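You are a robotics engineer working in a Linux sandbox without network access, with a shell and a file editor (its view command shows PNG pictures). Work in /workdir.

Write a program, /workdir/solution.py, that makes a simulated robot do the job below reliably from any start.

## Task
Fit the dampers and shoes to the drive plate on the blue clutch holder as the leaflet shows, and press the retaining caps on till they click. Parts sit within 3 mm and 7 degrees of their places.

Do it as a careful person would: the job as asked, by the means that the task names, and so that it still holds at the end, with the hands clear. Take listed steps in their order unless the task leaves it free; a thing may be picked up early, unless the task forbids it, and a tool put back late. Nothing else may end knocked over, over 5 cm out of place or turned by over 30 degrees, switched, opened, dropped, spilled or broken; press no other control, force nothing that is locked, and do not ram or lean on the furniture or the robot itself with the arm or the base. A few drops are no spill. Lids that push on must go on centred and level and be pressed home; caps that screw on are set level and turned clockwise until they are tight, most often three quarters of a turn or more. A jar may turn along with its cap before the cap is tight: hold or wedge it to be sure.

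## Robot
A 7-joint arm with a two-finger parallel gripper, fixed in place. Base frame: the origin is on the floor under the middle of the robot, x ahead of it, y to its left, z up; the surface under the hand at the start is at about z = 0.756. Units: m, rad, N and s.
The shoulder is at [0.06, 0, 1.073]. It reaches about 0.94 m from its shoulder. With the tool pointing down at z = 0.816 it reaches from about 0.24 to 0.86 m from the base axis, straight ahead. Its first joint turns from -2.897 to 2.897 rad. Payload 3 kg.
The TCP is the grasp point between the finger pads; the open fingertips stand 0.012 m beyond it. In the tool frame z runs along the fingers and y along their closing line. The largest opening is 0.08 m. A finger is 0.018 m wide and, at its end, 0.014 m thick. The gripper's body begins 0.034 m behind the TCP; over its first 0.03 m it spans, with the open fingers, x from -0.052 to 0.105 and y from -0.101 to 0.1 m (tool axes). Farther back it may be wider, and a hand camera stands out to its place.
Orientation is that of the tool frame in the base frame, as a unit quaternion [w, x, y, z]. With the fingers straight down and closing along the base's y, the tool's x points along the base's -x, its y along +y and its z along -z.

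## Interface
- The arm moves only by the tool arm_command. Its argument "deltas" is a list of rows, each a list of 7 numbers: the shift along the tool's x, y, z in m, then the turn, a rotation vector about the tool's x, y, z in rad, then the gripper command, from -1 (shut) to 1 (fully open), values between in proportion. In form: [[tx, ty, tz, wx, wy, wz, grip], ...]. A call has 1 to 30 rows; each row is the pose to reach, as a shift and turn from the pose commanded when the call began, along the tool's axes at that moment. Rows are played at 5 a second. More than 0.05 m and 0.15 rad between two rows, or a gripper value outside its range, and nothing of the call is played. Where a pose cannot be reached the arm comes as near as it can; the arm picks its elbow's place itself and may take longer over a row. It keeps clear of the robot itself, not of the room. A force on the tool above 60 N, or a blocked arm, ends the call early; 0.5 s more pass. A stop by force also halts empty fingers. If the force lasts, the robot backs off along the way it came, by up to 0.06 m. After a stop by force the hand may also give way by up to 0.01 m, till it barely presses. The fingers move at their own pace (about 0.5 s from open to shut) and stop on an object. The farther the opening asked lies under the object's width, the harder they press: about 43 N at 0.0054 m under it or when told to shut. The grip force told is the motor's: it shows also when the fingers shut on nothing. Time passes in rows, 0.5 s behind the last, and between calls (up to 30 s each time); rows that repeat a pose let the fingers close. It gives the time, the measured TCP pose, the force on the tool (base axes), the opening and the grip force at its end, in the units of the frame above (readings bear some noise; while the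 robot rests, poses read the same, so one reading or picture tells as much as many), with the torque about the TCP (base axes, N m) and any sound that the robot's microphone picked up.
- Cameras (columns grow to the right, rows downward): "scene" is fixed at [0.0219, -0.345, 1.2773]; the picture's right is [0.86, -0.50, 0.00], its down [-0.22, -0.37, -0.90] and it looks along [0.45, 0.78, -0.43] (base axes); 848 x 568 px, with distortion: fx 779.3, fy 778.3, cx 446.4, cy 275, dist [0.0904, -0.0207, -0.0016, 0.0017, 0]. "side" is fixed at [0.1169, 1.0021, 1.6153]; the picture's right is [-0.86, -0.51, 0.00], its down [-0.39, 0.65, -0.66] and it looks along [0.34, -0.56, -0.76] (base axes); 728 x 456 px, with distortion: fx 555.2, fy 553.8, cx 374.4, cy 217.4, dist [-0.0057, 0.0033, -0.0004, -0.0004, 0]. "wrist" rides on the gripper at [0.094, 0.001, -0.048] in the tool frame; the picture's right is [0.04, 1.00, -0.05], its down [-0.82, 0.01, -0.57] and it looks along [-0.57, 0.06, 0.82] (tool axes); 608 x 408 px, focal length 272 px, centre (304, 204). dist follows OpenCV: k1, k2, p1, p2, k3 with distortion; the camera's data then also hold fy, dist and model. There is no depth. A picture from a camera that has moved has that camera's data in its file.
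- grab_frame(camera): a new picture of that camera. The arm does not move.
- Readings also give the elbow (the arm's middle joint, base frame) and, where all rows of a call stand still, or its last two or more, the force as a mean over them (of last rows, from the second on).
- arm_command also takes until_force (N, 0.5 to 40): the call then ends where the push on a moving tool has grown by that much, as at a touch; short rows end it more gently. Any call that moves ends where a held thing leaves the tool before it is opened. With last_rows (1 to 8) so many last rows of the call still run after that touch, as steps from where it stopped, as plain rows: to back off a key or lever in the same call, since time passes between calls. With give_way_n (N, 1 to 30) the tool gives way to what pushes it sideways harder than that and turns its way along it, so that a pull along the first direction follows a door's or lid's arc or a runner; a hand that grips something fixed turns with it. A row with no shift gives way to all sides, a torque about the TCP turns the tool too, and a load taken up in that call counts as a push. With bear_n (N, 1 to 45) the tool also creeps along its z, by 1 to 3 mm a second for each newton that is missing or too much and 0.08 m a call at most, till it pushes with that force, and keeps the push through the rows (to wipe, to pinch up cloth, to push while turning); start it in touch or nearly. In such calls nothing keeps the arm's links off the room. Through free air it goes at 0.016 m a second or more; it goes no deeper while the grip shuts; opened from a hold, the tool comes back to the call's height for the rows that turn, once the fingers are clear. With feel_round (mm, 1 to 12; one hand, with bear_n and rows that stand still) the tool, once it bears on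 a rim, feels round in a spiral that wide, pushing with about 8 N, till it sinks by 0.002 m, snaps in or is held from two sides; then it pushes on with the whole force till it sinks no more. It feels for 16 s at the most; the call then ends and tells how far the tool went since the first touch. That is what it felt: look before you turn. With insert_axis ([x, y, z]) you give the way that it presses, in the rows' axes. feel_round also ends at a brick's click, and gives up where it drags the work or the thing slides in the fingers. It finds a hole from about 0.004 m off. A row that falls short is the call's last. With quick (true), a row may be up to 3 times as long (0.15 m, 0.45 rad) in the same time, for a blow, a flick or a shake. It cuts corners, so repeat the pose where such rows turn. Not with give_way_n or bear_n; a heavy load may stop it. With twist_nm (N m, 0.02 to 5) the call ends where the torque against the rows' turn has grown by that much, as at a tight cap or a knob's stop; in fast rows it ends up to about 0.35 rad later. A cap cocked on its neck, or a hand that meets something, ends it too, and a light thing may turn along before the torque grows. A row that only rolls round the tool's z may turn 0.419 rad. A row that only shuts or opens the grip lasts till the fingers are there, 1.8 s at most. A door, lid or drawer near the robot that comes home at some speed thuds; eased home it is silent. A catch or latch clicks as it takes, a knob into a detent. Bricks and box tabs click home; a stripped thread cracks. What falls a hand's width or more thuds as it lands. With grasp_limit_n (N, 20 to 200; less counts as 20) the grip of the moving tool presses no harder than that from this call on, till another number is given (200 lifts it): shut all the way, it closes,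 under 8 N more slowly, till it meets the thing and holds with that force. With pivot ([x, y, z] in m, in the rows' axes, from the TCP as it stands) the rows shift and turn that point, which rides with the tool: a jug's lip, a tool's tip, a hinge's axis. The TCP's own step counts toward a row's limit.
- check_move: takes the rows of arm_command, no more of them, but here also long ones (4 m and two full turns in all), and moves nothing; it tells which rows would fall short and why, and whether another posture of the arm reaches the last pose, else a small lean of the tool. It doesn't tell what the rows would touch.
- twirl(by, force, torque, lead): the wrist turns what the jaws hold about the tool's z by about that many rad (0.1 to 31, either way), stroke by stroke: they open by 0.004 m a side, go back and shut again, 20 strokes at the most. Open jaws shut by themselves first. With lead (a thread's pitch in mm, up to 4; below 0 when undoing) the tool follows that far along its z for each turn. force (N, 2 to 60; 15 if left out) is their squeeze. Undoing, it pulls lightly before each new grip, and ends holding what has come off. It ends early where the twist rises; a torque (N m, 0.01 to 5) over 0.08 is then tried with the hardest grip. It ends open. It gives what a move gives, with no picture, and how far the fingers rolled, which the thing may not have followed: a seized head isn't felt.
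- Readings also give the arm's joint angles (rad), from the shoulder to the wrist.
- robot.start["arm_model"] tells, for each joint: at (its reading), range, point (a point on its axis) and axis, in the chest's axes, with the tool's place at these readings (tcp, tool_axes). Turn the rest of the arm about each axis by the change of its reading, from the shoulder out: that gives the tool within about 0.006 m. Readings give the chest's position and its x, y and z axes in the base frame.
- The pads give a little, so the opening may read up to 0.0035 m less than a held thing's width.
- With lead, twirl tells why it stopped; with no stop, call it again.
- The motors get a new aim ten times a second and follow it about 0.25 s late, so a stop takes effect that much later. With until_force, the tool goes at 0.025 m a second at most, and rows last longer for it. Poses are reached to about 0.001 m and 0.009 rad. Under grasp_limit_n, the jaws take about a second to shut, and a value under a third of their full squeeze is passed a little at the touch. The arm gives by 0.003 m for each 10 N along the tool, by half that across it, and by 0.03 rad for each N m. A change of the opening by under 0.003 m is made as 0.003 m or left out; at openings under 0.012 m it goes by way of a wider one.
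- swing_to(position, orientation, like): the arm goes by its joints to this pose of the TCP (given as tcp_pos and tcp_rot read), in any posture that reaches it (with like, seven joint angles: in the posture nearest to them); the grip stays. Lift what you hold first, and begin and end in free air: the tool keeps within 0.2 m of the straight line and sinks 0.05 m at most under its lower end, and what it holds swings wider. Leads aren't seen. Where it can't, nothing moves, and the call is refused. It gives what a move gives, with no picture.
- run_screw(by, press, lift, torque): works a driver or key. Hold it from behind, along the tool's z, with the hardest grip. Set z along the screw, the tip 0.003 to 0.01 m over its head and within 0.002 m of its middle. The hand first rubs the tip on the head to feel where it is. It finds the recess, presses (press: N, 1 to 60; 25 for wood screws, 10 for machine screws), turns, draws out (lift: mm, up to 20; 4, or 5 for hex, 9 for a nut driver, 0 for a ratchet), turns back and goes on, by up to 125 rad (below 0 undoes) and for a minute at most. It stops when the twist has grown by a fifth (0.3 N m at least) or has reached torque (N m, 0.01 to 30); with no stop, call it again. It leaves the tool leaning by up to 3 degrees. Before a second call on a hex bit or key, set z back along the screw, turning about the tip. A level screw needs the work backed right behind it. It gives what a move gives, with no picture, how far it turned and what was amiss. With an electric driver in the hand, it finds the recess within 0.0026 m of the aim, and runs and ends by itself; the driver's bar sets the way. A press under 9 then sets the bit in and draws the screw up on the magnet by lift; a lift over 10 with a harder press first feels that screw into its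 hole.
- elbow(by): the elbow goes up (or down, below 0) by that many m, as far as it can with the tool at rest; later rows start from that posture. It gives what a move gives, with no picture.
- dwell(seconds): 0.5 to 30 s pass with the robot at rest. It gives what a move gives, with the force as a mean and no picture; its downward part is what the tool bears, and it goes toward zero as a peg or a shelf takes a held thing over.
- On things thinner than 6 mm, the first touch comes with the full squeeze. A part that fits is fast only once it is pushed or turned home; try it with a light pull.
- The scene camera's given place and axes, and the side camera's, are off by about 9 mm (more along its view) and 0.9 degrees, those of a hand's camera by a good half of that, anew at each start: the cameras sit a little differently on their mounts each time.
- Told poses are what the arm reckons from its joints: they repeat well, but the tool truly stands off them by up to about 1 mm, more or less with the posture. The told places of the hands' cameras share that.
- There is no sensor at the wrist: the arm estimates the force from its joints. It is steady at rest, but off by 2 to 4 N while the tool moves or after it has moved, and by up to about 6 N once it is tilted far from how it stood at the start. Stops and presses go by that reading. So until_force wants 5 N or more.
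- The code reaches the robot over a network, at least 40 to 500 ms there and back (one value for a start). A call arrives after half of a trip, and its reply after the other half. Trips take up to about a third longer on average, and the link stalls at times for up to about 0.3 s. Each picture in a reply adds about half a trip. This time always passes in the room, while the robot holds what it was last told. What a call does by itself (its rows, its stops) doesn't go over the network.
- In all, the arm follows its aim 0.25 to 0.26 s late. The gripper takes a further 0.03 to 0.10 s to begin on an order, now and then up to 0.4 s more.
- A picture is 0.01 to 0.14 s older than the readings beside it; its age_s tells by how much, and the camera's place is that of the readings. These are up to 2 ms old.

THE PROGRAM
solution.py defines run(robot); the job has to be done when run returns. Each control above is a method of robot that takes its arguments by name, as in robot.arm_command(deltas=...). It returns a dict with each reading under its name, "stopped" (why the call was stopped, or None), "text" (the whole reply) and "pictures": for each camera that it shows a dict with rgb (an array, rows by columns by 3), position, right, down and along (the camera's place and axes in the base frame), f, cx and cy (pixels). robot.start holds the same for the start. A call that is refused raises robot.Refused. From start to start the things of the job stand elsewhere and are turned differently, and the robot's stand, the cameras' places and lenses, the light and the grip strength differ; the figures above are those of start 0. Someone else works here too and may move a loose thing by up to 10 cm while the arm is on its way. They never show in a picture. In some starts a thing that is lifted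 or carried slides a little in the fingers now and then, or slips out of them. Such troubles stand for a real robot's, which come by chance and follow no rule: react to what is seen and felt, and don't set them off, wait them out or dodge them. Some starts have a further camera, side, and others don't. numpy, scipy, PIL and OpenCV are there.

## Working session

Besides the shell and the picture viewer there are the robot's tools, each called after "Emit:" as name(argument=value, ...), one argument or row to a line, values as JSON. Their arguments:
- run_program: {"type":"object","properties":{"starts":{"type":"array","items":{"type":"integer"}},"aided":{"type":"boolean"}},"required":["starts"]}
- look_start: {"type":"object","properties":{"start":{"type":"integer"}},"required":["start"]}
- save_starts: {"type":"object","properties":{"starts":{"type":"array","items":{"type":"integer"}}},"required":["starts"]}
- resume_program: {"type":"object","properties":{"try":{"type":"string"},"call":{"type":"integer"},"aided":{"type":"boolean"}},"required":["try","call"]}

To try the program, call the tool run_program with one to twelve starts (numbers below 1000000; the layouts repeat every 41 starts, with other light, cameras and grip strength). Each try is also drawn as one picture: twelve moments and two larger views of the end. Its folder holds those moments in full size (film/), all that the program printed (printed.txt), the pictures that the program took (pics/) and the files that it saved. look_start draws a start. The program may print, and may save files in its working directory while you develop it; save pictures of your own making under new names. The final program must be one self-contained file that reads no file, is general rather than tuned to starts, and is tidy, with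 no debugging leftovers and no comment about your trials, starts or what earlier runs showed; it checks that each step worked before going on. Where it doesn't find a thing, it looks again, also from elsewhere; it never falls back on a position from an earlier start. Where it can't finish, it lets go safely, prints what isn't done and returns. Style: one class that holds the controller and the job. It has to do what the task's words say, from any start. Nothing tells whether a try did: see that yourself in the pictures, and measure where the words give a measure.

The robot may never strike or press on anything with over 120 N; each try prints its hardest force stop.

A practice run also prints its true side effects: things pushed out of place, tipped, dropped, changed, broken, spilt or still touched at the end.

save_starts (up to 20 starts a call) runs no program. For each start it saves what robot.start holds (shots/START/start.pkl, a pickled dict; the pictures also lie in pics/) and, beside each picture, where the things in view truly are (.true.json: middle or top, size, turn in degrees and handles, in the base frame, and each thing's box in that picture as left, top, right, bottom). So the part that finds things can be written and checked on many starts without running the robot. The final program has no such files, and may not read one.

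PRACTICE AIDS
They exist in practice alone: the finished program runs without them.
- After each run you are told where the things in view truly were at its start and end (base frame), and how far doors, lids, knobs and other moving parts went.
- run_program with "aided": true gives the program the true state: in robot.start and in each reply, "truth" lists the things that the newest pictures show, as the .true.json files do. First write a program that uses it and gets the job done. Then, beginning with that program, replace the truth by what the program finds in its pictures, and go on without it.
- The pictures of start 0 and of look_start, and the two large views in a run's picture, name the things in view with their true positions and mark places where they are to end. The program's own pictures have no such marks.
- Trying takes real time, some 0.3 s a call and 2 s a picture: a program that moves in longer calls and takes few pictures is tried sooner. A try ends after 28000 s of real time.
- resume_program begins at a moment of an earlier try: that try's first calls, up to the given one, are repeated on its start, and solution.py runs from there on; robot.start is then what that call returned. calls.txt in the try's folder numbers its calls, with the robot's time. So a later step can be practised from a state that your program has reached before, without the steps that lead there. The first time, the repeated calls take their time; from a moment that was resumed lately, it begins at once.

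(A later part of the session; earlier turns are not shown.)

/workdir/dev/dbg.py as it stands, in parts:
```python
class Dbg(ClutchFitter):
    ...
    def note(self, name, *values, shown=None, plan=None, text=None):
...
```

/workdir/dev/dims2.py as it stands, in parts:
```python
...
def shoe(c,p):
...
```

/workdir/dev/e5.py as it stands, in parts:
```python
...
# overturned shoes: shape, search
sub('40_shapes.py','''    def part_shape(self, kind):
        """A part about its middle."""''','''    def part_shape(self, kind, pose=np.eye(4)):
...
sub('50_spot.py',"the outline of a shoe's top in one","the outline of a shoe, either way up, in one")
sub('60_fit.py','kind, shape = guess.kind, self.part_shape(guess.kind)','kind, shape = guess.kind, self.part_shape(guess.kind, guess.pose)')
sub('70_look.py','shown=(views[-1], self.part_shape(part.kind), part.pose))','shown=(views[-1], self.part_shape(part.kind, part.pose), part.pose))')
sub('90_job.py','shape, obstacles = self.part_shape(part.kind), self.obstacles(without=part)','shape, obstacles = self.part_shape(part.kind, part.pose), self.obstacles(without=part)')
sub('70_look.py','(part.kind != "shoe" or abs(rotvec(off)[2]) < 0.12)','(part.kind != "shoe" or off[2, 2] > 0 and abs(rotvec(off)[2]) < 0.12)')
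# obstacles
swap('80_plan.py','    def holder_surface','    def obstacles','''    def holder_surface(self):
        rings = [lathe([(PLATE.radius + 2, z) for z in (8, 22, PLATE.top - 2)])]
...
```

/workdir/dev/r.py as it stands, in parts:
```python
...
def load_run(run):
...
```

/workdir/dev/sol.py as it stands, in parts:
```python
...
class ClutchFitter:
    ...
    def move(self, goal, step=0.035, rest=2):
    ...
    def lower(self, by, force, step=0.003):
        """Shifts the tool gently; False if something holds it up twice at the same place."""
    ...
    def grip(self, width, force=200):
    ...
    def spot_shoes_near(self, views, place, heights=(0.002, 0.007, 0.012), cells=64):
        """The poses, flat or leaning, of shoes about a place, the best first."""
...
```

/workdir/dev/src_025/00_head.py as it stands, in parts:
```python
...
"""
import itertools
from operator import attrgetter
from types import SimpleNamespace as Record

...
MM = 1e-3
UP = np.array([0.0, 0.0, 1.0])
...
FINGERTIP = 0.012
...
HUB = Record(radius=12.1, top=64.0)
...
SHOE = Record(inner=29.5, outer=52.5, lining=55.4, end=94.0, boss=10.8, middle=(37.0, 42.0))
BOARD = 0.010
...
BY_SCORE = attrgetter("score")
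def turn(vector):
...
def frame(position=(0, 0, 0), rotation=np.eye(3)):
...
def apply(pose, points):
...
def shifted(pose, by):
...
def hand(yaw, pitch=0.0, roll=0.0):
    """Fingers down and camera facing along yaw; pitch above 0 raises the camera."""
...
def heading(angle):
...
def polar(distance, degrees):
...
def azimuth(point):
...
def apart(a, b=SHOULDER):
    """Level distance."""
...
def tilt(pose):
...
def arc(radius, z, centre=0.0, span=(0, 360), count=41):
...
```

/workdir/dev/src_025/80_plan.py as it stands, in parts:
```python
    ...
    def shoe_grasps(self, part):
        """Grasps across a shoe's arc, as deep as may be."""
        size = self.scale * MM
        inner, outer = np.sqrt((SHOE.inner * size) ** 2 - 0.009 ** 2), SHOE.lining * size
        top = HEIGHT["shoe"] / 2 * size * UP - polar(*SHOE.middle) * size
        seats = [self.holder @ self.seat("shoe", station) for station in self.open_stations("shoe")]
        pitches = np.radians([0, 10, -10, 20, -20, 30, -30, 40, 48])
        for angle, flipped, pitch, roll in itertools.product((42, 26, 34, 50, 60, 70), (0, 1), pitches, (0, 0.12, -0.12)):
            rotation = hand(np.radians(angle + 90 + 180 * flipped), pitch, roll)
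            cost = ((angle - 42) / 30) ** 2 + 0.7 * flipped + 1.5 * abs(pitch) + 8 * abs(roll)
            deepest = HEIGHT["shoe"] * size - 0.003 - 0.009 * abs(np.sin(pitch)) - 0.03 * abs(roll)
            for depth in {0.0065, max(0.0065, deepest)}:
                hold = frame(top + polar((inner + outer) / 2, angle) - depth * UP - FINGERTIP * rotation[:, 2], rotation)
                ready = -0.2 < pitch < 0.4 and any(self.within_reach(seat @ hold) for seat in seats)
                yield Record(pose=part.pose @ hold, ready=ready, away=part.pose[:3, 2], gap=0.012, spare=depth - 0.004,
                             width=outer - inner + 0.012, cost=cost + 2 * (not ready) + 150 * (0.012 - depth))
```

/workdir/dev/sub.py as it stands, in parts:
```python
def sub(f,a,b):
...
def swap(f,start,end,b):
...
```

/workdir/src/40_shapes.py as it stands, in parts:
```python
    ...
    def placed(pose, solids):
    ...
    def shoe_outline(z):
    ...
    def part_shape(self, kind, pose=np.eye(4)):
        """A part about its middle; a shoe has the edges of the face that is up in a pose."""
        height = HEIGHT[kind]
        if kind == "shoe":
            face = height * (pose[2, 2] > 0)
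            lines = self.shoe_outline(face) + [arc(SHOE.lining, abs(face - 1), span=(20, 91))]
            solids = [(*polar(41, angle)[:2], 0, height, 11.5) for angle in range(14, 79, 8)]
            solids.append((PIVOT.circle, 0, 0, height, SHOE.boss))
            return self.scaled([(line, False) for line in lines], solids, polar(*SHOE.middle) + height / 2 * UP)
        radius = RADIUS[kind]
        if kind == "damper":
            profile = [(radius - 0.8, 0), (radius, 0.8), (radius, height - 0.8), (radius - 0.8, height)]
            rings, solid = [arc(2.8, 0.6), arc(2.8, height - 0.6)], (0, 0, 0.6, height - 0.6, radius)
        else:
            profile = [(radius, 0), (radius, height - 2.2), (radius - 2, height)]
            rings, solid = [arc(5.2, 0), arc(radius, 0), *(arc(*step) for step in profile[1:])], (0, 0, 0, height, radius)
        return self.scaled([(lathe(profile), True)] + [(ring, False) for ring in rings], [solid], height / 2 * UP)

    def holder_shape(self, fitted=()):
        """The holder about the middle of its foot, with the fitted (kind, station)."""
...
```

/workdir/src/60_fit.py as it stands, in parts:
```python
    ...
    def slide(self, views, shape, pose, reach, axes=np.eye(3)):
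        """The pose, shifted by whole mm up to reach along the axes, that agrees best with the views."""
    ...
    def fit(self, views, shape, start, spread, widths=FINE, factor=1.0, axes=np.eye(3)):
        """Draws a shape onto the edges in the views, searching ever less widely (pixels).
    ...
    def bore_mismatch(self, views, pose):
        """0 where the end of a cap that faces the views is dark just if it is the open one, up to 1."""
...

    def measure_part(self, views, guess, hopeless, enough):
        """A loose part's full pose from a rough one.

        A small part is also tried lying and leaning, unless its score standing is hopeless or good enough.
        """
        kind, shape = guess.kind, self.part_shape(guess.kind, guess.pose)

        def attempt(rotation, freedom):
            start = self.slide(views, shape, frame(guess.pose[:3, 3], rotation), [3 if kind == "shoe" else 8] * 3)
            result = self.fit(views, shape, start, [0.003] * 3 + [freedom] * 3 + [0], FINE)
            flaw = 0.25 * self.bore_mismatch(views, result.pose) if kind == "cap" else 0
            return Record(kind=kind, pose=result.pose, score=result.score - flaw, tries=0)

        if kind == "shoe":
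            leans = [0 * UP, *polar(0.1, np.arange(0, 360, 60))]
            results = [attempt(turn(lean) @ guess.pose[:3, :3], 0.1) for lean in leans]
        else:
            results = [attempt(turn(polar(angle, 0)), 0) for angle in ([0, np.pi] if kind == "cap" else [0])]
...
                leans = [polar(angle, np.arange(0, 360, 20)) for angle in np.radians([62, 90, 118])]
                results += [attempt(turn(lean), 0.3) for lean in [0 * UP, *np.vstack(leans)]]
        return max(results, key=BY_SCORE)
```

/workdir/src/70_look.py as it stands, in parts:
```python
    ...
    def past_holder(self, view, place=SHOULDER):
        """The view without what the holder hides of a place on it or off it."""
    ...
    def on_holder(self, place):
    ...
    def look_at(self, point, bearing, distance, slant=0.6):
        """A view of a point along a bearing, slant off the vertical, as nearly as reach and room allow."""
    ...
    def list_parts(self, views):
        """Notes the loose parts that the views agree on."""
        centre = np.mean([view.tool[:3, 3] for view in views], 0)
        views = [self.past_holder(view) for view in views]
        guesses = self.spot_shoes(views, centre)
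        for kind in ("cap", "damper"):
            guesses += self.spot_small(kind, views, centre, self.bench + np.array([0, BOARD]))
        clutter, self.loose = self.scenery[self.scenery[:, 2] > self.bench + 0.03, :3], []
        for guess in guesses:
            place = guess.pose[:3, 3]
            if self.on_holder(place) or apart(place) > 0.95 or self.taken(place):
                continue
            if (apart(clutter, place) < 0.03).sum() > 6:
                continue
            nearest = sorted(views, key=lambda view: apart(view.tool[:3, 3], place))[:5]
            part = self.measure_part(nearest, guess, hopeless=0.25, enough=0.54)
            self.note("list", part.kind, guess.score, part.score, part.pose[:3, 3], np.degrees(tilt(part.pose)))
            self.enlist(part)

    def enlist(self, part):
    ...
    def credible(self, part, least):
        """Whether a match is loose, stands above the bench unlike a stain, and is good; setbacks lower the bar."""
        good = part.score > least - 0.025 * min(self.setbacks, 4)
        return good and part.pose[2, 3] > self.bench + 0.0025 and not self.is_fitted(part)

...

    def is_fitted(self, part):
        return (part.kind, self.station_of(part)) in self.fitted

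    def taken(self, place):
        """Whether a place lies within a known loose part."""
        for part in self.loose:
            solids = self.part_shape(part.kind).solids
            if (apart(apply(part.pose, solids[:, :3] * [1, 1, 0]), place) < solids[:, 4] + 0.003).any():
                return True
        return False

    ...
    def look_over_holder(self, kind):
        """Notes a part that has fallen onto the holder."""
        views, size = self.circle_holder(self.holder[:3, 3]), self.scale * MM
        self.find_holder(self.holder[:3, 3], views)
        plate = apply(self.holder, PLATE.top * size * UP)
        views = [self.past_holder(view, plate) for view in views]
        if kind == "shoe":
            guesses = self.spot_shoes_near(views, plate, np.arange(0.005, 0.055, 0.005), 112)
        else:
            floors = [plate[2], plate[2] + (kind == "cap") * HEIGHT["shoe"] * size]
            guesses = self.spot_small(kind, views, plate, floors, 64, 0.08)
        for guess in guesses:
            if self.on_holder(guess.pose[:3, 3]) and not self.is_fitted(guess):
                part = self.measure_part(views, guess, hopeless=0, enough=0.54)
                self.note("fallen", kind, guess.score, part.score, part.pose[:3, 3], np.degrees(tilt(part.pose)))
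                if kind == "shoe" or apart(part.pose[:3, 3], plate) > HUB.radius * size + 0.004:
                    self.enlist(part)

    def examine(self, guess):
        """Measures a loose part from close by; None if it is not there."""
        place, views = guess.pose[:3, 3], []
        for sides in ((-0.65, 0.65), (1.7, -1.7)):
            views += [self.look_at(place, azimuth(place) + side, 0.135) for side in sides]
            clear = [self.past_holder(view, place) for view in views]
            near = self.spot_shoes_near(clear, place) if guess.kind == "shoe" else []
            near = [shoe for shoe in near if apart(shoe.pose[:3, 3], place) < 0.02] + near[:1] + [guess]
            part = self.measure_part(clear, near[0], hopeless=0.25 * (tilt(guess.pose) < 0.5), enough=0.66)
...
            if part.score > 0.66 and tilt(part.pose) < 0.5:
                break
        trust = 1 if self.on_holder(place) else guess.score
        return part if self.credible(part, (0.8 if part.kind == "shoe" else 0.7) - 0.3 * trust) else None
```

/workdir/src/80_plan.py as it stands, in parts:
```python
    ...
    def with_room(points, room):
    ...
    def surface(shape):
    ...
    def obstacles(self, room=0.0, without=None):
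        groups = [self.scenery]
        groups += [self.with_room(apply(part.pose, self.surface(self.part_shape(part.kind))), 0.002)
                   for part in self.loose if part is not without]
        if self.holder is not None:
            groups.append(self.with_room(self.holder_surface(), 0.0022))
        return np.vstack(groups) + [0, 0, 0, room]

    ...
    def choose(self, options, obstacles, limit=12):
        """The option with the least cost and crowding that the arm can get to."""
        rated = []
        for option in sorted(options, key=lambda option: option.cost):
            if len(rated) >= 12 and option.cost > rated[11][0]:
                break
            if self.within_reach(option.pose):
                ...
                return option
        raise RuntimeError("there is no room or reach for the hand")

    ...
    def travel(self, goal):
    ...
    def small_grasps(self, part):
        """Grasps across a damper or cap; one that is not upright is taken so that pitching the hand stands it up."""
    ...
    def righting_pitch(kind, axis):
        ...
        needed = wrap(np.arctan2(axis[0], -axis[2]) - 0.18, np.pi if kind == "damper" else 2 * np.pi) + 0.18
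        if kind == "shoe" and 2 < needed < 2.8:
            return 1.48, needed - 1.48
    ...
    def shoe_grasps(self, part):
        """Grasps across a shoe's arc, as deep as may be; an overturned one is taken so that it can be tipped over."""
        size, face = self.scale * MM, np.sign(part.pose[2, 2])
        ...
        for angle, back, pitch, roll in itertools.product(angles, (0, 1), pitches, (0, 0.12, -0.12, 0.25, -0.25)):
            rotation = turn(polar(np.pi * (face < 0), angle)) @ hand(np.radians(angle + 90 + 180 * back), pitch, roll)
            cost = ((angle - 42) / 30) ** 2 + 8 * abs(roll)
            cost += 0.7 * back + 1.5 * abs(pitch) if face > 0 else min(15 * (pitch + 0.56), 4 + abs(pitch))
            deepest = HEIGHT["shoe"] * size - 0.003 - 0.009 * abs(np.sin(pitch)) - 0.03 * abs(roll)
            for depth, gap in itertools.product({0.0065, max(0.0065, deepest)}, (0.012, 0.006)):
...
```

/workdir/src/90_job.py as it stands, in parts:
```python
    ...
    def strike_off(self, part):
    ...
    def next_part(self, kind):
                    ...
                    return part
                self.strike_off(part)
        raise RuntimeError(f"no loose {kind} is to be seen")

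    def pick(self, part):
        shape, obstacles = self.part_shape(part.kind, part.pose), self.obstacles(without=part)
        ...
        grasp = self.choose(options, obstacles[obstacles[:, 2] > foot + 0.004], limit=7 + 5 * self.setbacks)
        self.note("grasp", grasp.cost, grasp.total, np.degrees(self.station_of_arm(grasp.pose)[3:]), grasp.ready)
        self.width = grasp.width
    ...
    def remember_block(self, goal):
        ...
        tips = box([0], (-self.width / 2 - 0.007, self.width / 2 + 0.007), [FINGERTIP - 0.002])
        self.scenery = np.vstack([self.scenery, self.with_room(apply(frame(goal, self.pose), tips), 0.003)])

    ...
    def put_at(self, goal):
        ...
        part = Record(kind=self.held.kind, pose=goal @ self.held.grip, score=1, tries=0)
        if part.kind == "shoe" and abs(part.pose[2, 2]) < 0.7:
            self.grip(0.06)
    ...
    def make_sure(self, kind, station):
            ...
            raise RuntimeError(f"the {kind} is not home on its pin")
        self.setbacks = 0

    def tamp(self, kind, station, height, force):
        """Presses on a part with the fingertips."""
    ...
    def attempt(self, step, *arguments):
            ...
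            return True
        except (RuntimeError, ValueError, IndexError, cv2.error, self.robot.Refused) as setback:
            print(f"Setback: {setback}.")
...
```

View /workdir/dev/o.png

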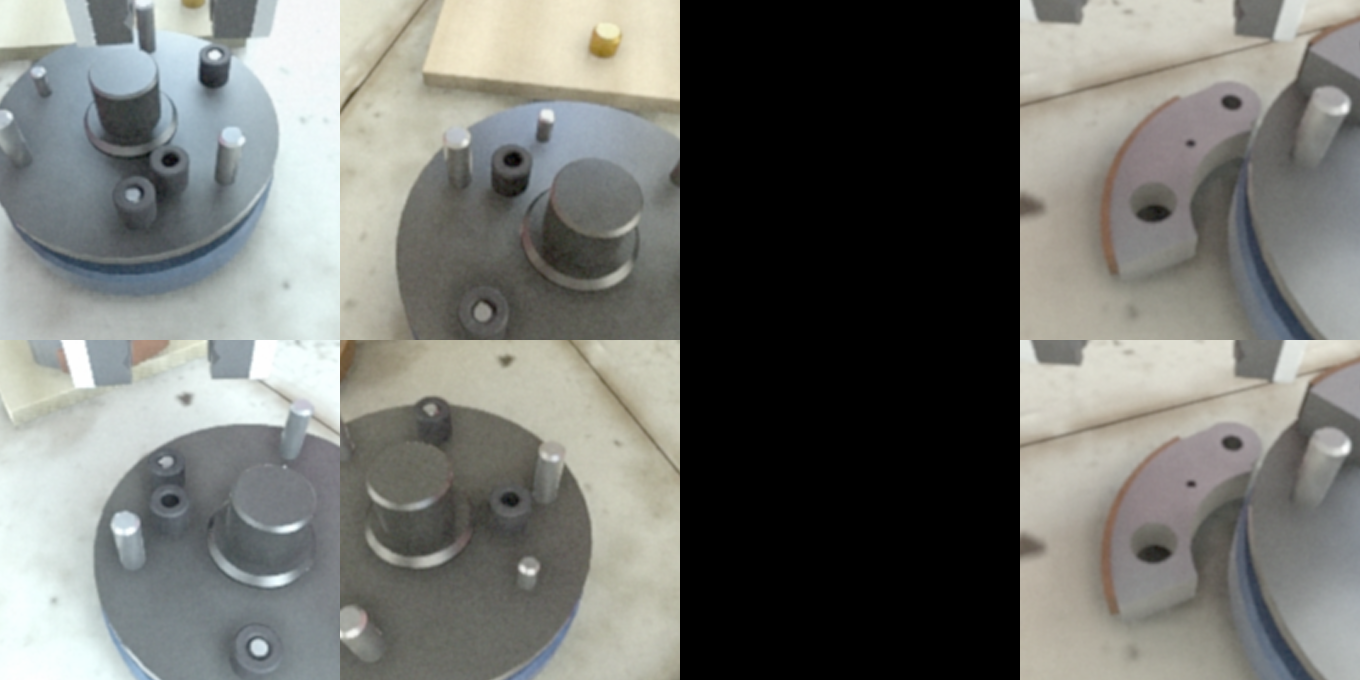

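```bash
cd /workdir/dev && cat > e6.py <<'EOF'
from sub import *
sub('00_head.py','import itertools\n','import itertools\nfrom contextlib import suppress\n')
sub('10_init.py','        self.setbacks = 0\n','        self.setbacks = 0\n        self.blocks = []\n')
swap('40_shapes.py','            face = height * (pose','            solids = [(*polar(41','''            faces = [z for z, sign in ((height, 1), (0, -1)) if sign * pose[2, 2] > -0.4]
            lines = [line for z in faces for line in [*self.shoe_outline(z), arc(SHOE.lining, abs(z - 1), span=(20, 91))]]
''')
sub('40_shapes.py','a shoe has the edges of the face that is up in a pose.','a shoe lacks the edges of the face that it lies on in a pose.')
swap('60_fit.py','    def measure_part',None,'''    def measure_part(self, views, guess, hopeless, enough):
        """A loose part's full pose from a rough one.

        It is also tried on its side, unless its score on an end or a face is hopeless or good enough.
        """
        kind, place = guess.kind, guess.pose[:3, 3]

        def attempt(start, reach, freedom):
            shape = self.part_shape(kind, start)
            result = self.fit(views, shape, self.slide(views, shape, start, reach), [0.003] * 3 + [freedom] * 3 + [0])
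            flaw = 0.25 * self.bore_mismatch(views, result.pose) if kind == "cap" else 0
            return Record(kind=kind, pose=result.pose, score=result.score - flaw, tries=0)

        if kind == "shoe":
            leans = [0 * UP, *polar(0.1, np.arange(0, 360, 60))]
            level = [(frame(place, turn(lean) @ guess.pose[:3, :3]), (3, 3, 3), 0.1) for lean in leans]
            middle = [*place[:2], self.bench + (SHOE.lining - SHOE.middle[0]) * self.scale * MM]
            on_edge = turn(polar(np.pi / 2, SHOE.middle[1] + 90))
            on_side = [(frame(middle + floor * UP, turn(yaw * UP) @ on_edge), (20, 20, 0), 0.2)
                       for yaw in np.radians(np.arange(0, 360, 12)) for floor in (0, BOARD)]
        else:
            ends = [0, np.pi] if kind == "cap" else [0]
            level = [(frame(place, turn(polar(angle, 0))), (8, 8, 8), 0) for angle in ends]
            leans = [polar(angle, np.arange(0, 360, 20)) for angle in np.radians([62, 90, 118])]
            on_side = [(frame(place, turn(lean)), (8, 8, 8), 0.3) for lean in [0 * UP, *np.vstack(leans)]]
        results = [attempt(*start) for start in level]
        if hopeless < max(result.score for result in results) < enough:
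            results += [attempt(*start) for start in on_side]
        return max(results, key=BY_SCORE)
''')
swap('70_look.py','    def is_fitted','    def taken','''    def in_clutch(self, place):
        """Whether a place lies within the hub or a fitted part."""
        solids = self.placed(self.holder, self.holder_shape(self.fitted).solids)
        within = (apart(solids[:, :3], place) < solids[:, 4] + 0.003) & (place[2] < solids[:, 3])
        return (within & (solids[:, 4] > 0.005)).any()

''')
sub('70_look.py','and not self.is_fitted(part)','and not self.in_clutch(part.pose[:3, 3])')
sub('70_look.py','and not self.is_fitted(guess)','and not self.in_clutch(guess.pose[:3, 3])')
sub('70_look.py','''                if kind == "shoe" or apart(part.pose[:3, 3], plate) > HUB.radius * size + 0.004:
                    self.enlist(part)
''','''                self.enlist(part)
''')
swap('70_look.py','    def examine',None,'''    def examine(self, guess):
        """Measures a loose part from close by; None if it is not there."""
        place, views = guess.pose[:3, 3], []
        trust = 1 if self.on_holder(place) else guess.score
        for sides in ((-0.65, 0.65), (1.7, -1.7)):
            for side in sides:
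                with suppress(LookupError):
                    views.append(self.past_holder(self.look_at(place, azimuth(place) + side, 0.135), place))
            if not views:
                return None
            near = self.spot_shoes_near(views, place) if guess.kind == "shoe" else []
            near = [shoe for shoe in near if apart(shoe.pose[:3, 3], place) < 0.02 and shoe.score > 0.3] + [guess]
            part = self.measure_part(views, near[0], hopeless=0.25 * (trust < 1 and tilt(guess.pose) < 0.5), enough=0.66)
            self.note("examine", part.kind, part.score, part.pose[:3, 3], np.degrees(tilt(part.pose)), shown=(views[-1], self.part_shape(part.kind, part.pose), part.pose))
            if part.score > 0.66 and tilt(part.pose) < 0.5:
                break
        return part if self.credible(part, (0.8 if part.kind == "shoe" else 0.7) - 0.3 * trust) else None
''')
sub('80_plan.py','raise RuntimeError("there is no room or reach for the hand")','raise LookupError("there is no room or reach for the hand")')
sub('90_job.py','ValueError, IndexError,','LookupError, ValueError,')
sub('80_plan.py','groups = [self.scenery]','groups = [self.scenery, *self.blocks]')
sub('80_plan.py','2 < needed < 2.8','2 < needed < 2.72')
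swap('80_plan.py','            rotation = turn(polar(np.pi * (face','            deepest =','''            if face < 0 and pitch < -0.3 and (angle != 34 + 16 * back or pitch > -0.4 or roll):
                continue
            rotation = turn(polar(np.pi * (face < 0), angle)) @ hand(np.radians(angle + 90 + 180 * back), pitch, roll)
            cost = ((angle - 42) / 30) ** 2 + 8 * abs(roll)
            cost += 0.7 * back + 1.5 * abs(pitch) if face > 0 else min(15 * (pitch + 0.56), 4 + abs(pitch))
''')
sub('80_plan.py','''"""Grasps across a shoe's arc, as deep as may be; an overturned one is taken so that it can be tipped over."""''',
'''"""Grasps across a shoe's arc, as deep as may be.

        An overturned shoe is taken so that pitching the hand balances it on one end, leaning toward its underside.
        """''')
swap('90_job.py','    def pick(self, part):','        self.note("grasp"','''    def plan_grasp(self, part):
        """The best grasp of a part; setbacks allow tighter ones, and every third has a cramped part nudged."""
        obstacles = self.obstacles(without=part)
        foot = apply(part.pose, self.surface(self.part_shape(part.kind)))[:, 2].min()
        obstacles = obstacles[obstacles[:, 2] > foot + 0.004]
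        options = self.shoe_grasps(part) if part.kind == "shoe" else self.small_grasps(part)
        if not self.on_edge(part):
            if self.setbacks % 3 < 2:
                return self.choose(options, obstacles, limit=7 + 5 * self.setbacks)
            with suppress(LookupError):
                return self.choose(options, obstacles, limit=4)
        self.nudge(part, obstacles)
        raise RuntimeError(f"the {part.kind} had to be nudged")

    @staticmethod
    def on_edge(part):
        return part.kind == "shoe" and abs(part.pose[2, 2]) < 0.6

    def nudge(self, part, obstacles):
        """Draws a part toward more room under the fingertips, or a shoe on its edge over onto its underside."""
        centre, points = part.pose[:3, 3], apply(part.pose, self.surface(self.part_shape(part.kind)))
        around, shares = cKDTree(obstacles[:, :2]), np.linspace(0, 1, 5)[:, None]

        def room(way):
            gaps = around.query((points[:, None] + shares * way)[..., :2])[0].min(0)
            return np.sqrt(gaps.clip(0, 0.012)).sum() + 0.3 * way @ heading(azimuth(centre))

        way = max(polar(0.018, np.arange(0, 360, 15)), key=room)
        spots = points[points[:, 2] > points[:, 2].max() - 0.003]
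        yaws = azimuth(centre) + np.arange(-1.5, 3.2, 0.3)
        if self.on_edge(part):
            way, spots = -0.022 * part.pose[:3, 2], [centre + 0.009 * UP]
            yaws = np.arctan2(way[1], way[0]) + np.array([-np.pi, np.pi]) / 2
        options = [Record(pose=frame(spot + FINGERTIP * UP, hand(yaw)), cost=50 * apart(spot, centre), width=0)
                   for spot in [np.mean(spots, 0), *spots] for yaw in yaws]
        taller = obstacles[obstacles[:, 2] > spots[0][2] - 0.001]
        pose = self.choose(options, np.vstack(taller[:, None] - shares * np.r_[way, 0])).pose
        self.grip(0)
        self.travel(shifted(pose, 0.03 * UP))
        self.lower(-0.035 * UP, 5)
        self.note("nudge", way / MM, (self.pose[:3, 3] - pose[:3, 3]) / MM, (pose[:3, 3] - centre) / MM, self.force)
        self.move(shifted(self.aim, way), 0.002)
        self.note("nudged", self.force)
        self.move(shifted(self.aim, 0.035 * UP), 0.005)
        part.pose, part.score, self.blocks = shifted(part.pose, 0.7 * way - 0.01 * UP * self.on_edge(part)), 1, []

    def pick(self, part):
        shape, grasp = self.part_shape(part.kind, part.pose), self.plan_grasp(part)
''')
sub('90_job.py','self.scenery = np.vstack([self.scenery, self.with_room(apply(frame(goal, self.pose), tips), 0.003)])','self.blocks.append(self.with_room(apply(frame(goal, self.pose), tips), 0.003))')
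sub('90_job.py','''        self.strike_off(part)
        self.held = Record''','''        self.strike_off(part)
        self.blocks = []
        self.held = Record''')
sub('90_job.py','if part.kind == "shoe" and abs(part.pose[2, 2]) < 0.7:','if self.on_edge(part):')
EOF
python e6.py; cat > q15.py <<'EOF'
from r import *
import time
np.set_printoptions(precision=3,suppress=True)
pr=lambda *a,**k:print('  ',*[np.round(x,3) if not isinstance(x,str) else x for x in a])
for run,i in (('026_start28',73),('026_start34',68),('026_start31',68)):
    at=load_run(run); c=at(i)[0]; c.setbacks=0; c.blocks=[]; V=iter([at(j)[1] for j in range(i,i+4)])
    c.look_at=lambda *a:next(V); c.note=pr; t=time.time(); g=c.loose[-1]; print(g.pose[:3,3])
    r=c.examine(g); print(run,r is not None,time.time()-t)
for run,a in (('026_start34',95),('026_start28',87)):
    at=load_run(run); n=len(at.S)
    hi=[i for i in range(a,n) if at.S[i]['pose'][2,3]>at.S[i]['bench']+.28]
    for k in (len(hi)-10,len(hi)-20):
        if k<0: continue
        V=[at(i)[1] for i in hi[k:k+10]]; c=at(hi[-1])[0]; c.setbacks=1
        c.note=lambda *a,**k:pr(*a) if a[1]=='shoe' else 0; t=time.time(); c.list_parts(V); print(time.time()-t)
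EOF
python q15.py
```

```text
[ 0.62  -0.124  0.764]
   examine shoe 0.51 [ 0.602 -0.106  0.777] 89.559
   examine shoe 0.624 [ 0.603 -0.104  0.776] 89.95
026_start28 True 20.4175283908844
[0.376 0.6   0.765]
   examine shoe 0.722 [0.388 0.624 0.776] 89.934
   examine shoe 0.156 [0.385 0.62  0.784] 89.257
026_start34 False 16.47551679611206
[0.606 0.409 0.774]
   examine shoe 0.738 [0.603 0.406 0.774] 178.943
   examine shoe 0.765 [0.603 0.406 0.774] 179.402
026_start31 True 1.5087792873382568
   list shoe 0.441 0.665 [0.388 0.623 0.776] 88.442
12.16307258605957
   list shoe 0.321 0.425 [0.588 0.048 0.775] 90.862
15.857608318328857
   list shoe 0.362 0.443 [0.587 0.042 0.773] 92.39
   list shoe 0.296 0.447 [0.589 0.049 0.773] 87.311
23.841569185256958
```

```bash
cd /workdir; ls; ls src dev; wc -l src/*; cat dev/mk.sh; cat dev/dbg.py; cat dev/inj.py
```

```text
__pycache__
dev
pics
runs
shots
solution.py
src
start0
dev:
base.py
cache
cal.py
cal0.pkl
data.py
dbg.py
dims.py
dims2.py
e1.py
e2.py
e3.py
e4.py
e5.py
e6.py
gather.py
geo.py
geo2.py
h.py
inj.py
m.png
m1.png
mk.sh
mont.py
notes.txt
o.png
plan.png
q1.py
q10.py
q11.py
q12.py
q13.py
q14.py
q15.py
q2.py
q3.py
q4.py
q5.py
q6.py
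q7.py
q8.py
q9.py
r.py
sm.py
sol.py
src_025
sub.py
summ.py
t1.py
t10.py
t11.py
t12.py
t2.py
t20.py
t21.py
t22.py
t23.py
t3.py
t4.py
t5.py
t6.py
t7.py
t8.py
t9.py
x1.py
x2.py
x3.py

src:
00_head.py
10_init.py
20_motion.py
30_pictures.py
40_shapes.py
50_spot.py
60_fit.py
70_look.py
80_plan.py
90_job.py
  130 src/00_head.py
   22 src/10_init.py
   77 src/20_motion.py
  106 src/30_pictures.py
   64 src/40_shapes.py
  100 src/50_spot.py
  162 src/60_fit.py
  260 src/70_look.py
  192 src/80_plan.py
  391 src/90_job.py
 1504 total
#!/bin/bash
cd /workdir; cat src/*.py "$@" > solution.py; python -m py_compile solution.py


class Dbg(ClutchFitter):
    lines = []; tiles = []; checks = set()

    states = []; truth = []

    def snap(self):
        r = self.robot.grab_frame(camera="wrist"); self.truth = r.get('truth', [])
        import copy
        self.states.append(copy.deepcopy({k: getattr(self, k) for k in 'mount fix bench scale holder fitted loose held opening width aim pose'.split()}) | dict(truth=self.truth, time=self.reply['time_s']))
        return self.make_view(r["pictures"]["wrist"])

    def read(self, reply):
        super().read(reply)
        s = reply.get('stopped') or ''
        if 'left the tool' in s: self.note('SLIP', self.held.kind if self.held else None, 'from holder %.0f height %.0f' % (apart(self.pose[:3, 3], self.holder[:3, 3]) / MM, (self.pose[2, 3] - self.bench) / MM))
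        elif s and s.split(':')[-1][:14] not in self.checks or '60' in s:
            import traceback
            self.checks.add(s.split(':')[-1][:14]); self.note('STOP', '>'.join(f.name for f in traceback.extract_stack()[-6:-2]), s)

    def run(self):
        super().run()
        if len(self.fitted) == 9 and getattr(self, 'after', False):
            self.look_over_bench()
            for p in self.loose:
                self.note('FALSE', p.kind, p.score, p.pose[:3, 3]); self.attempt(self.examine, p)
            self.attempt(self.withdraw)

    def note(self, name, *values, shown=None, plan=None, text=None):
        np.set_printoptions(precision=3, suppress=True, linewidth=200)
        if text is not None:
            self.lines.append('   chk ' + text.replace('\n', ' ')[:200]) if text[:25] not in self.checks or 'short' in text else None
            self.checks.add(text[:25]); return
        f = lambda v: '%.2f' % v if isinstance(v, float) else str(np.round(v, 3 if abs(v).max() < 1 and v[-1] > .7 else 1)) if isinstance(v, np.ndarray) else str(v)
        self.lines.append('%d %s ' % (self.reply['time_s'], name) + ' '.join(map(f, values)))
        if name in ('held', 'examine') and self.truth:
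            v, _, pose = shown; t = min([t for t in self.truth if 'centre' in t], key=lambda t: norm(t['centre'] - pose[:3, 3]))
            e = t['centre'] - apply(pose, [-.0026, -.0025, 0] if 'shoe' in t['name'] else [0, 0, 0])
            self.lines[-1] += ' T%s %s' % (np.round((v.tool[:3, :3].T @ e if name == 'held' else e) / MM, 1), t.get('tilt'))
        if shown: self.lines[-1] += ' #%d' % (len(self.states) - 1)
        open('notes.txt', 'w').write('\n'.join(self.lines) + '\n')
        u8 = lambda rgb: np.ascontiguousarray((255 * (np.nan_to_num(rgb).clip(0, 255) / 255) ** .7).astype(np.uint8)[..., ::-1])
        if shown:
            v, shape, pose = shown; size = 150
            al = self.project(v, apply(pose, np.vstack([e for e, _ in shape.edges]))); lo, hi = al.min(0) - 12, al.max(0) + 12
            k = size / max(hi - lo); mid = (lo + hi) / 2; M = np.array([[-k, 0, size / 2 + k * mid[0]], [0, -k, size / 2 + k * mid[1]]])
            im = cv2.warpAffine(u8(v.rgb), M, (size, size), flags=cv2.INTER_CUBIC); P, n = self.visible_edges(v, shape, pose)
            if len(P):
                for p in (self.project(v, apply(pose, P)) @ M[:, :2].T + M[:, 2])[::1 if k > 2 else 3]: cv2.circle(im, tuple(np.round(p).astype(int).tolist()), 0, (0, 0, 255), -1)
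            cv2.putText(im, self.lines[-1][:20], (2, 12), 0, .42, (255, 0, 255)); self.tiles.append(im)
        if plan: self.plan = plan

    def dump(self):
        import pickle; pickle.dump((self.states, self.scenery, self.free_spots), open('states.pkl', 'wb'))
        t = self.tiles + [np.zeros((150, 150, 3), np.uint8)] * (-len(self.tiles) % 12)
        if t: cv2.imwrite('tiles.png', np.vstack([np.hstack(t[i:i + 12]) for i in range(0, len(t), 12)]))
        if hasattr(self, 'plan'):
            img, grid, bench = self.plan; im = np.nan_to_num(np.exp(img) - 10).clip(0, 255).astype(np.uint8)[..., ::-1].copy(); im[~bench] //= 2
            px = lambda p: tuple(np.round((p[:2] - grid[0, 0, :2]) / CELL).astype(int).tolist())
            for p in self.scenery: cv2.circle(im, px(p), 1 if p[3] > .01 else 0, (0, 0, 255) if p[3] > .01 else (255, 0, 0) if p[3] < .002 else (0, 255, 255))
            for p in self.free_spots: cv2.circle(im, px(p), 2, (0, 160, 0))
            cv2.imwrite('plan.png', im[::-1])


def run(robot):
    c = Dbg(robot)
    try:
        c.run()
    finally:
        c.dump()


class Inj(Dbg):
    done = set()

    def thread(self, plan):
        kind = self.held.kind
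        rng = np.random.default_rng(int(abs(self.holder[0, 3]) * 1e6) + len(self.fitted))
        if kind != 'cap' and kind not in self.done and len(self.open_stations(kind)) == 1:
            self.done.add(kind)
            goal = shifted(self.holder @ plan.seat @ inv(self.held.grip), (0.036 if kind != 'cap' else 0.02) * UP)
            self.travel(shifted(goal, 0.025 * UP))
            mid = (goal @ self.held.grip)[:3, 3]
            to = self.holder[:3, 3] + polar(rng.uniform(0.02, 0.035), rng.uniform(0, 360))
            self.move(shifted(self.aim, (to - mid) * [1, 1, 0]))
            self.move(shifted(self.aim, -0.025 * UP))
            self.held, self.loose = None, []
            self.grip(self.opening + 0.012)
            self.note('INJECT', kind)
            raise RuntimeError('injected drop')
        super().thread(plan)

    flipped = False

    def shoe_grasps(self, part):
        for o in super().shoe_grasps(part):
            if not self.flipped:
                o.cost += 15 * (hand_angles(o.pose)[1] + 0.56); o.ready = False
            yield o

    def righting_pitch(self, kind, axis):
        if kind == 'shoe' and not self.flipped:
            self.flipped = True; self.note('INJECT flip')
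            return 1.48, 0
        return super().righting_pitch(kind, axis)

    def attempt(self, step, *a):
        if self.setbacks > 4 and step == self.fit_next: return False
        return super().attempt(step, *a)


def run(robot):
    c = Inj(robot)
    try:
        c.run()
    finally:
        c.dump()
```

```bash
cd /workdir; cat src/00_head.py src/10_init.py src/20_motion.py src/30_pictures.py
```

```text
"""Fits the dampers, shoes and retaining caps of a centrifugal clutch to its drive plate.

Lengths are in m and angles in rad, except in the drawings of the hand and the parts,
which are in mm and degrees. A pose is a 4 x 4 matrix in the base frame.
"""
import itertools
from contextlib import suppress
from operator import attrgetter
from types import SimpleNamespace as Record

import cv2
import numpy as np
from numpy.linalg import inv, norm
from scipy import fft
from scipy.ndimage import gaussian_filter1d
from scipy.optimize import least_squares
from scipy.spatial import cKDTree
from scipy.spatial.transform import Rotation

MM = 1e-3
UP = np.array([0.0, 0.0, 1.0])
DOWNWARD = np.diag([-1.0, 1.0, -1.0])
SHOULDER = np.array([0.06, 0.0, 1.073])
WRIST_REACH = 0.716
WRIST_TURN = (-2.0, 3.57)
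FINGERTIP = 0.012
NOMINAL_BENCH = 0.756
KINDS = ("damper", "shoe", "cap")

# The clutch; its common scale is measured at each start. Tops count from the bench.
PLATE = Record(radius=56.4, top=38.0)
HUB = Record(radius=12.1, top=64.0)
PIVOT = Record(circle=43.0, angle=0.0, radius=4.05, top=60.9, chamfer=0.8)
PEG = Record(circle=40.0, angle=72.0, radius=2.8, top=49.6, chamfer=0.3)
HEIGHT = {"damper": 13.0, "shoe": 15.0, "cap": 11.0}
RADIUS = {"damper": 6.4, "cap": 7.5}
SHOE = Record(inner=29.5, outer=52.5, lining=55.4, end=94.0, boss=10.8, middle=(37.0, 42.0))
BOARD = 0.010

# The plan of the bench on which parts and free room are sought.
CELL, CELLS = 0.002, 450

# Search widths, in pixels, for the rounds of a fit.
FINE = (3, 2, 2, 1.5, 1.5, 1, 1, 1)
BY_SCORE = attrgetter("score")


def turn(vector):
    return Rotation.from_rotvec(vector).as_matrix()


def rotvec(matrix):
    return Rotation.from_matrix(matrix[:3, :3]).as_rotvec()


def frame(position=(0, 0, 0), rotation=np.eye(3)):
    pose = np.eye(4)
    pose[:3, :3], pose[:3, 3] = rotation[:3, :3], position
    return pose


def apply(pose, points):
    return np.asarray(points) @ pose[:3, :3].T + pose[:3, 3]


def shifted(pose, by):
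    return frame(pose[:3, 3] + by, pose)


def hand(yaw, pitch=0.0, roll=0.0):
    """Fingers down and camera facing along yaw; pitch above 0 raises the camera."""
    return Rotation.from_euler("ZYX", [yaw, pitch, roll]).as_matrix() @ DOWNWARD


def hand_angles(pose):
    return Rotation.from_matrix(pose[:3, :3] @ DOWNWARD).as_euler("ZYX")


def heading(angle):
    return np.stack([np.cos(angle), np.sin(angle), np.zeros_like(angle)], -1)


def polar(distance, degrees):
    return distance * heading(np.radians(degrees))


def azimuth(point):
    return np.arctan2(point[..., 1] - SHOULDER[1], point[..., 0] - SHOULDER[0])


def apart(a, b=SHOULDER):
    """Level distance."""
    return norm((a - b)[..., :2], axis=-1)


def wrap(angle, period=2 * np.pi):
    return (angle + period / 2) % period - period / 2


def tilt(pose):
    return np.arccos(np.clip(pose[2, 2], -1, 1))


def arc(radius, z, centre=0.0, span=(0, 360), count=41):
    return centre + polar(radius, np.linspace(*span, count)) + z * UP


def lathe(profile, centre=0.0):
    return np.vstack([arc(radius, z, centre)[:-1] for radius, z in profile])


def box(x, y, z):
    return np.array(list(itertools.product(x, y, z)), float)


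def blur(image, sigma):
    return cv2.GaussianBlur(image, (0, 0), sigma)


def disc(radius):
    return cv2.getStructuringElement(cv2.MORPH_ELLIPSE, (2 * round(radius / CELL) + 1,) * 2)


def likeness(kind, rgb):
    """Grows with the yellow of brass for caps, and with darkness for all else."""
    red, green, blue = np.moveaxis(np.log(np.maximum(rgb, 0) + 15), -1, 0)
    return (red + 3 * green) / 4 - blue if kind == "cap" else -(red + green + blue) / 3


class ClutchFitter:
    """Controls the arm and does the job, with the wrist camera as its eye."""

    def __init__(self, robot):
        self.robot = robot
        self.clicked = False
        self.read(robot.start)
        self.aim = self.pose.copy()
        self.width = 0.08
        picture = robot.grab_frame(camera="wrist")["pictures"]["wrist"]
        self.mount = inv(self.pose) @ self.told_pose(picture)
        self.fix = np.eye(4)
        self.bench = NOMINAL_BENCH
        self.scale = 1.0
        self.holder = None
        self.fitted = []
        self.loose = []
        self.held = None
        self.setbacks = 0
        self.blocks = []
        self.cloud = np.zeros((0, 3))
        self.scenery = np.zeros((0, 4))
        self.free_spots = np.zeros((0, 3))

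    # ------------------------------------------------------------------ moving
    # Rows count from the pose last commanded, so that pose is kept as self.aim.

    def read(self, reply):
        w, x, y, z = reply["tcp_rot"]
        self.pose = frame(reply["tcp_pos"], Rotation.from_quat([x, y, z, w]).as_matrix())
        self.force, self.opening = np.array(reply["contact_force"]), reply["opening"]
        self.reply = reply
        self.clicked |= any(line.startswith("heard") and "snap" in line for line in reply["text"].splitlines())

    def rows(self, poses):
        rows, turned = [], np.zeros(3)
        for step in inv(self.aim) @ poses:
            short = rotvec(step)
            turned = short if norm(short - turned) < np.pi else short * (1 - 2 * np.pi / norm(short))
            rows.append(np.r_[step[:3, 3], turned, self.width / 0.04 - 1].tolist())
        return rows

    def play(self, poses, **options):
        """One call through the poses; False if it ended short of the last."""
        self.read(self.robot.arm_command(deltas=self.rows(poses), **options))
        if self.held is not None and "left the tool" in self.reply["text"]:
            self.aim, self.held, self.loose = self.pose, None, []
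            raise RuntimeError("the part slipped out of the fingers")
        if "out of reach" in self.reply["text"]:
            arrived = self.distance(self.pose, poses[-1]) < 0.003
            self.aim = poses[-1] if arrived else self.pose
            return arrived
        if self.reply["stopped"]:
            way = [pose for a, b in zip([self.aim, *poses], poses) for pose in [a, *self.line(a, b, 0.0005)]]
            self.aim = min(way, key=lambda pose: self.distance(pose, self.pose))
            return False
        self.aim = poses[-1]
        return True

    @staticmethod
    def distance(a, b):
        return norm(a[:3, 3] - b[:3, 3]) + 0.1 * norm(a[:3, :3] - b[:3, :3])

    @staticmethod
    def line(start, goal, step=0.035):
        shift, rotation = goal[:3, 3] - start[:3, 3], rotvec(goal @ inv(start))
        count = int(max(norm(shift), 0.3 * norm(rotation)) / step) + 1
        return [frame(start[:3, 3] + shift * share, turn(rotation * share) @ start[:3, :3])
                for share in np.arange(1, count + 1) / count]

    def follow(self, poses, rest=2):
        """Moves through free air and comes to rest."""
        poses = poses + poses[-1:] * rest
        for first in range(0, len(poses), 24):
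            if not self.play(poses[first:first + 24]):
                raise RuntimeError(f"the arm fell short ({self.reply['stopped'] or 'out of reach'})")
        if norm(rotvec(self.pose @ inv(self.aim))) > 0.03:
            self.aim = frame(self.aim[:3, 3], self.pose)
        if rest and norm(self.pose[:3, 3] - self.aim[:3, 3]) > 0.002:
            self.aim = frame(self.pose[:3, 3], self.aim)

    def move(self, goal, step=0.035, rest=2):
        self.follow(self.line(self.aim, goal, step), rest)

    def lower(self, by, force, step=0.003):
        """Shifts the tool gently; False if something holds it up twice at the same place."""
        goal = self.pose[:3, 3] + by
        for _ in range(5):
            before = self.pose[:3, 3]
            way = self.line(self.aim, shifted(self.aim, goal - before), max(step, norm(goal - before) / 29))
            if self.play(way, until_force=force):
                return True
            self.note("felt", (self.pose[:3, 3] - goal) / MM, self.force)
            if norm(self.pose[:3, 3] - before) < 0.001 or norm(self.force) > 2 * force:
                break
        return False

    def grip(self, width, force=200):
        self.width = float(np.clip(width, 0, 0.08))
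        self.play([self.aim] * 3, grasp_limit_n=force)

    # ------------------------------------------------------------------ pictures

    @staticmethod
    def told_pose(picture):
        axes = np.array([picture["right"], picture["down"], picture["along"]]).T
        return frame(picture["position"], turn(rotvec(axes)))

    def make_view(self, picture):
        """A wrist picture with its camera's pose and a mask of what the fingers leave free."""
        told = self.told_pose(picture)
        view = Record(rgb=blur(picture["rgb"].astype(np.float32), 0.6), told=told, pose=told @ self.fix,
                      tool=told @ inv(self.mount), f=picture["f"], features=None, screens=np.zeros((0, 5)),
                      centre=np.array([picture["cx"], picture["cy"]]) - 0.5)
        free = np.ones(view.rgb.shape[:2], np.uint8)
        tip = box((-9, 9), (0, 14.5), (-6, 11))
        shank = np.vstack([box((-10, 10), (8, 16), [-6]), box((-11, 11), (17, 28), (-22, -40))])
        for piece, side in itertools.product((tip, shank), (-1, 1)):
            corners = (piece * MM + [0, self.opening / 2, 0]) * [1, side, 1]
            pixels = self.project(view, apply(view.tool, corners))
            cv2.fillConvexPoly(free, cv2.convexHull(np.round(pixels).astype(np.int32)), 0)
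        view.free = cv2.erode(free, np.ones((5, 5)))
        edges = self.edge_field(view.rgb, 0.025)
        view.edges = np.dstack([edges.real, edges.imag])
        return view

    @staticmethod
    def project(view, points):
        local = (points - view.pose[:3, 3]) @ view.pose[:3, :3]
        return local[..., :2] / np.maximum(local[..., 2:], 1e-3) * view.f + view.centre

    @staticmethod
    def sample(image, pixels, how=cv2.INTER_LINEAR):
        return cv2.remap(image, pixels.astype(np.float32), None, how)

    def colours(self, view, points):
        """The colours seen at a grid of points; NaN where the view does not show them."""
        pixels = self.project(view, points)
        rgb = self.sample(view.rgb, pixels)
        rgb[self.sample(view.free.astype(np.float32), pixels) < 0.999] = np.nan
        return rgb

    @staticmethod
    def plan_grid(centre, z, cells=CELLS, cell=CELL):
        steps = (np.arange(cells) - cells // 2) * cell
        x, y = np.meshgrid(centre[0] + steps, centre[1] + steps)
        return np.dstack([x, y, np.full_like(x, z)])

    @staticmethod
    def consensus(layers, share=0.5, least=1):
        """A quantile over the views that have a value; NaN where too few have one."""
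        ordered = np.sort(layers, axis=0)
        count = np.isfinite(ordered).sum(0, keepdims=True)
        value = np.take_along_axis(ordered, np.round((count - 1) * share).astype(int), 0)
        return np.where(count >= least, value, np.nan)[0]

    @staticmethod
    def match_features(views):
        """Pairs of view numbers, and the two rays (camera axes) on which they see the same spot."""
        sift = cv2.SIFT_create(1500, contrastThreshold=0.01, enable_precise_upscale=True)
        for view in views:
            if view.features is None:
                points, codes = sift.detectAndCompute(view.rgb.mean(2).astype(np.uint8), view.free)
                rays = np.c_[(np.array([p.pt for p in points]) - view.centre) / view.f, np.ones(len(points))]
                view.features = rays / norm(rays, axis=1)[:, None], np.sqrt(codes / codes.sum(1)[:, None])
        pairs, rays = [], []
        for (i, one), (j, other) in itertools.combinations(enumerate(views), 2):
            if 0.04 < norm(one.told[:3, 3] - other.told[:3, 3]) < 0.32:
                alike = one.features[1] @ other.features[1].T
                a, b = np.arange(len(alike)), alike.argmax(1)
                best, mutual = alike[a, b], alike.argmax(0)[b] == a
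                alike[a, b] = 0
                good = mutual & (1 - best < 0.7 * (1 - alike.max(1)))
                pairs += [(i, j)] * good.sum()
                rays.append(np.stack([one.features[0][a[good]], other.features[0][b[good]]], 1))
        return np.array(pairs), np.concatenate(rays)

    def calibrate(self, views):
        """Finds how the camera truly sits and the bench's height; returns the spots seen, in space."""
        pairs, rays = self.match_features(views)
        told = np.array([view.told for view in views])

        def cross_rays(x):
            poses = (told @ frame(x[:3] * MM, turn(x[3:] * MM)))[pairs]
            origin, along = poses[..., :3, 3], np.einsum("nkij,nkj->nki", poses[..., :3, :3], rays)
            base, normal = origin[:, 1] - origin[:, 0], np.cross(along[:, 0], along[:, 1])
            sine = norm(normal, axis=1) + 1e-9
            depth = np.stack([(np.cross(base, along[:, k]) * normal).sum(1) / sine ** 2 for k in (1, 0)], 1)
            miss = (base * normal).sum(1) / sine / norm(depth, axis=1)
            return miss, depth.min(1), (origin + along * depth[..., None]).mean(1)

        x = np.zeros(6)
        for tolerance in (0.06, 0.02, 0.008, 0.003):
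            miss, depth, _ = cross_rays(x)
            keep = (abs(miss) < tolerance) & (depth > 0.05) & (depth < 0.7)
            pairs, rays = pairs[keep], rays[keep]
            _, group, count = np.unique(pairs @ [len(views), 1], return_inverse=True, return_counts=True)
            weight = np.sqrt(20 / (20 + count[group]))
            x = least_squares(lambda y: np.r_[np.arcsinh(cross_rays(y)[0] * 4 / tolerance) * weight, y / 20], x).x
        self.fix = frame(x[:3] * MM, turn(x[3:] * MM))
        for view in views:
            view.pose = view.told @ self.fix
        cloud = cross_rays(x)[2]
        for band in (0.03, 0.004):
            self.bench = np.median(cloud[abs(cloud[:, 2] - self.bench) < band, 2])
        return cloud
```

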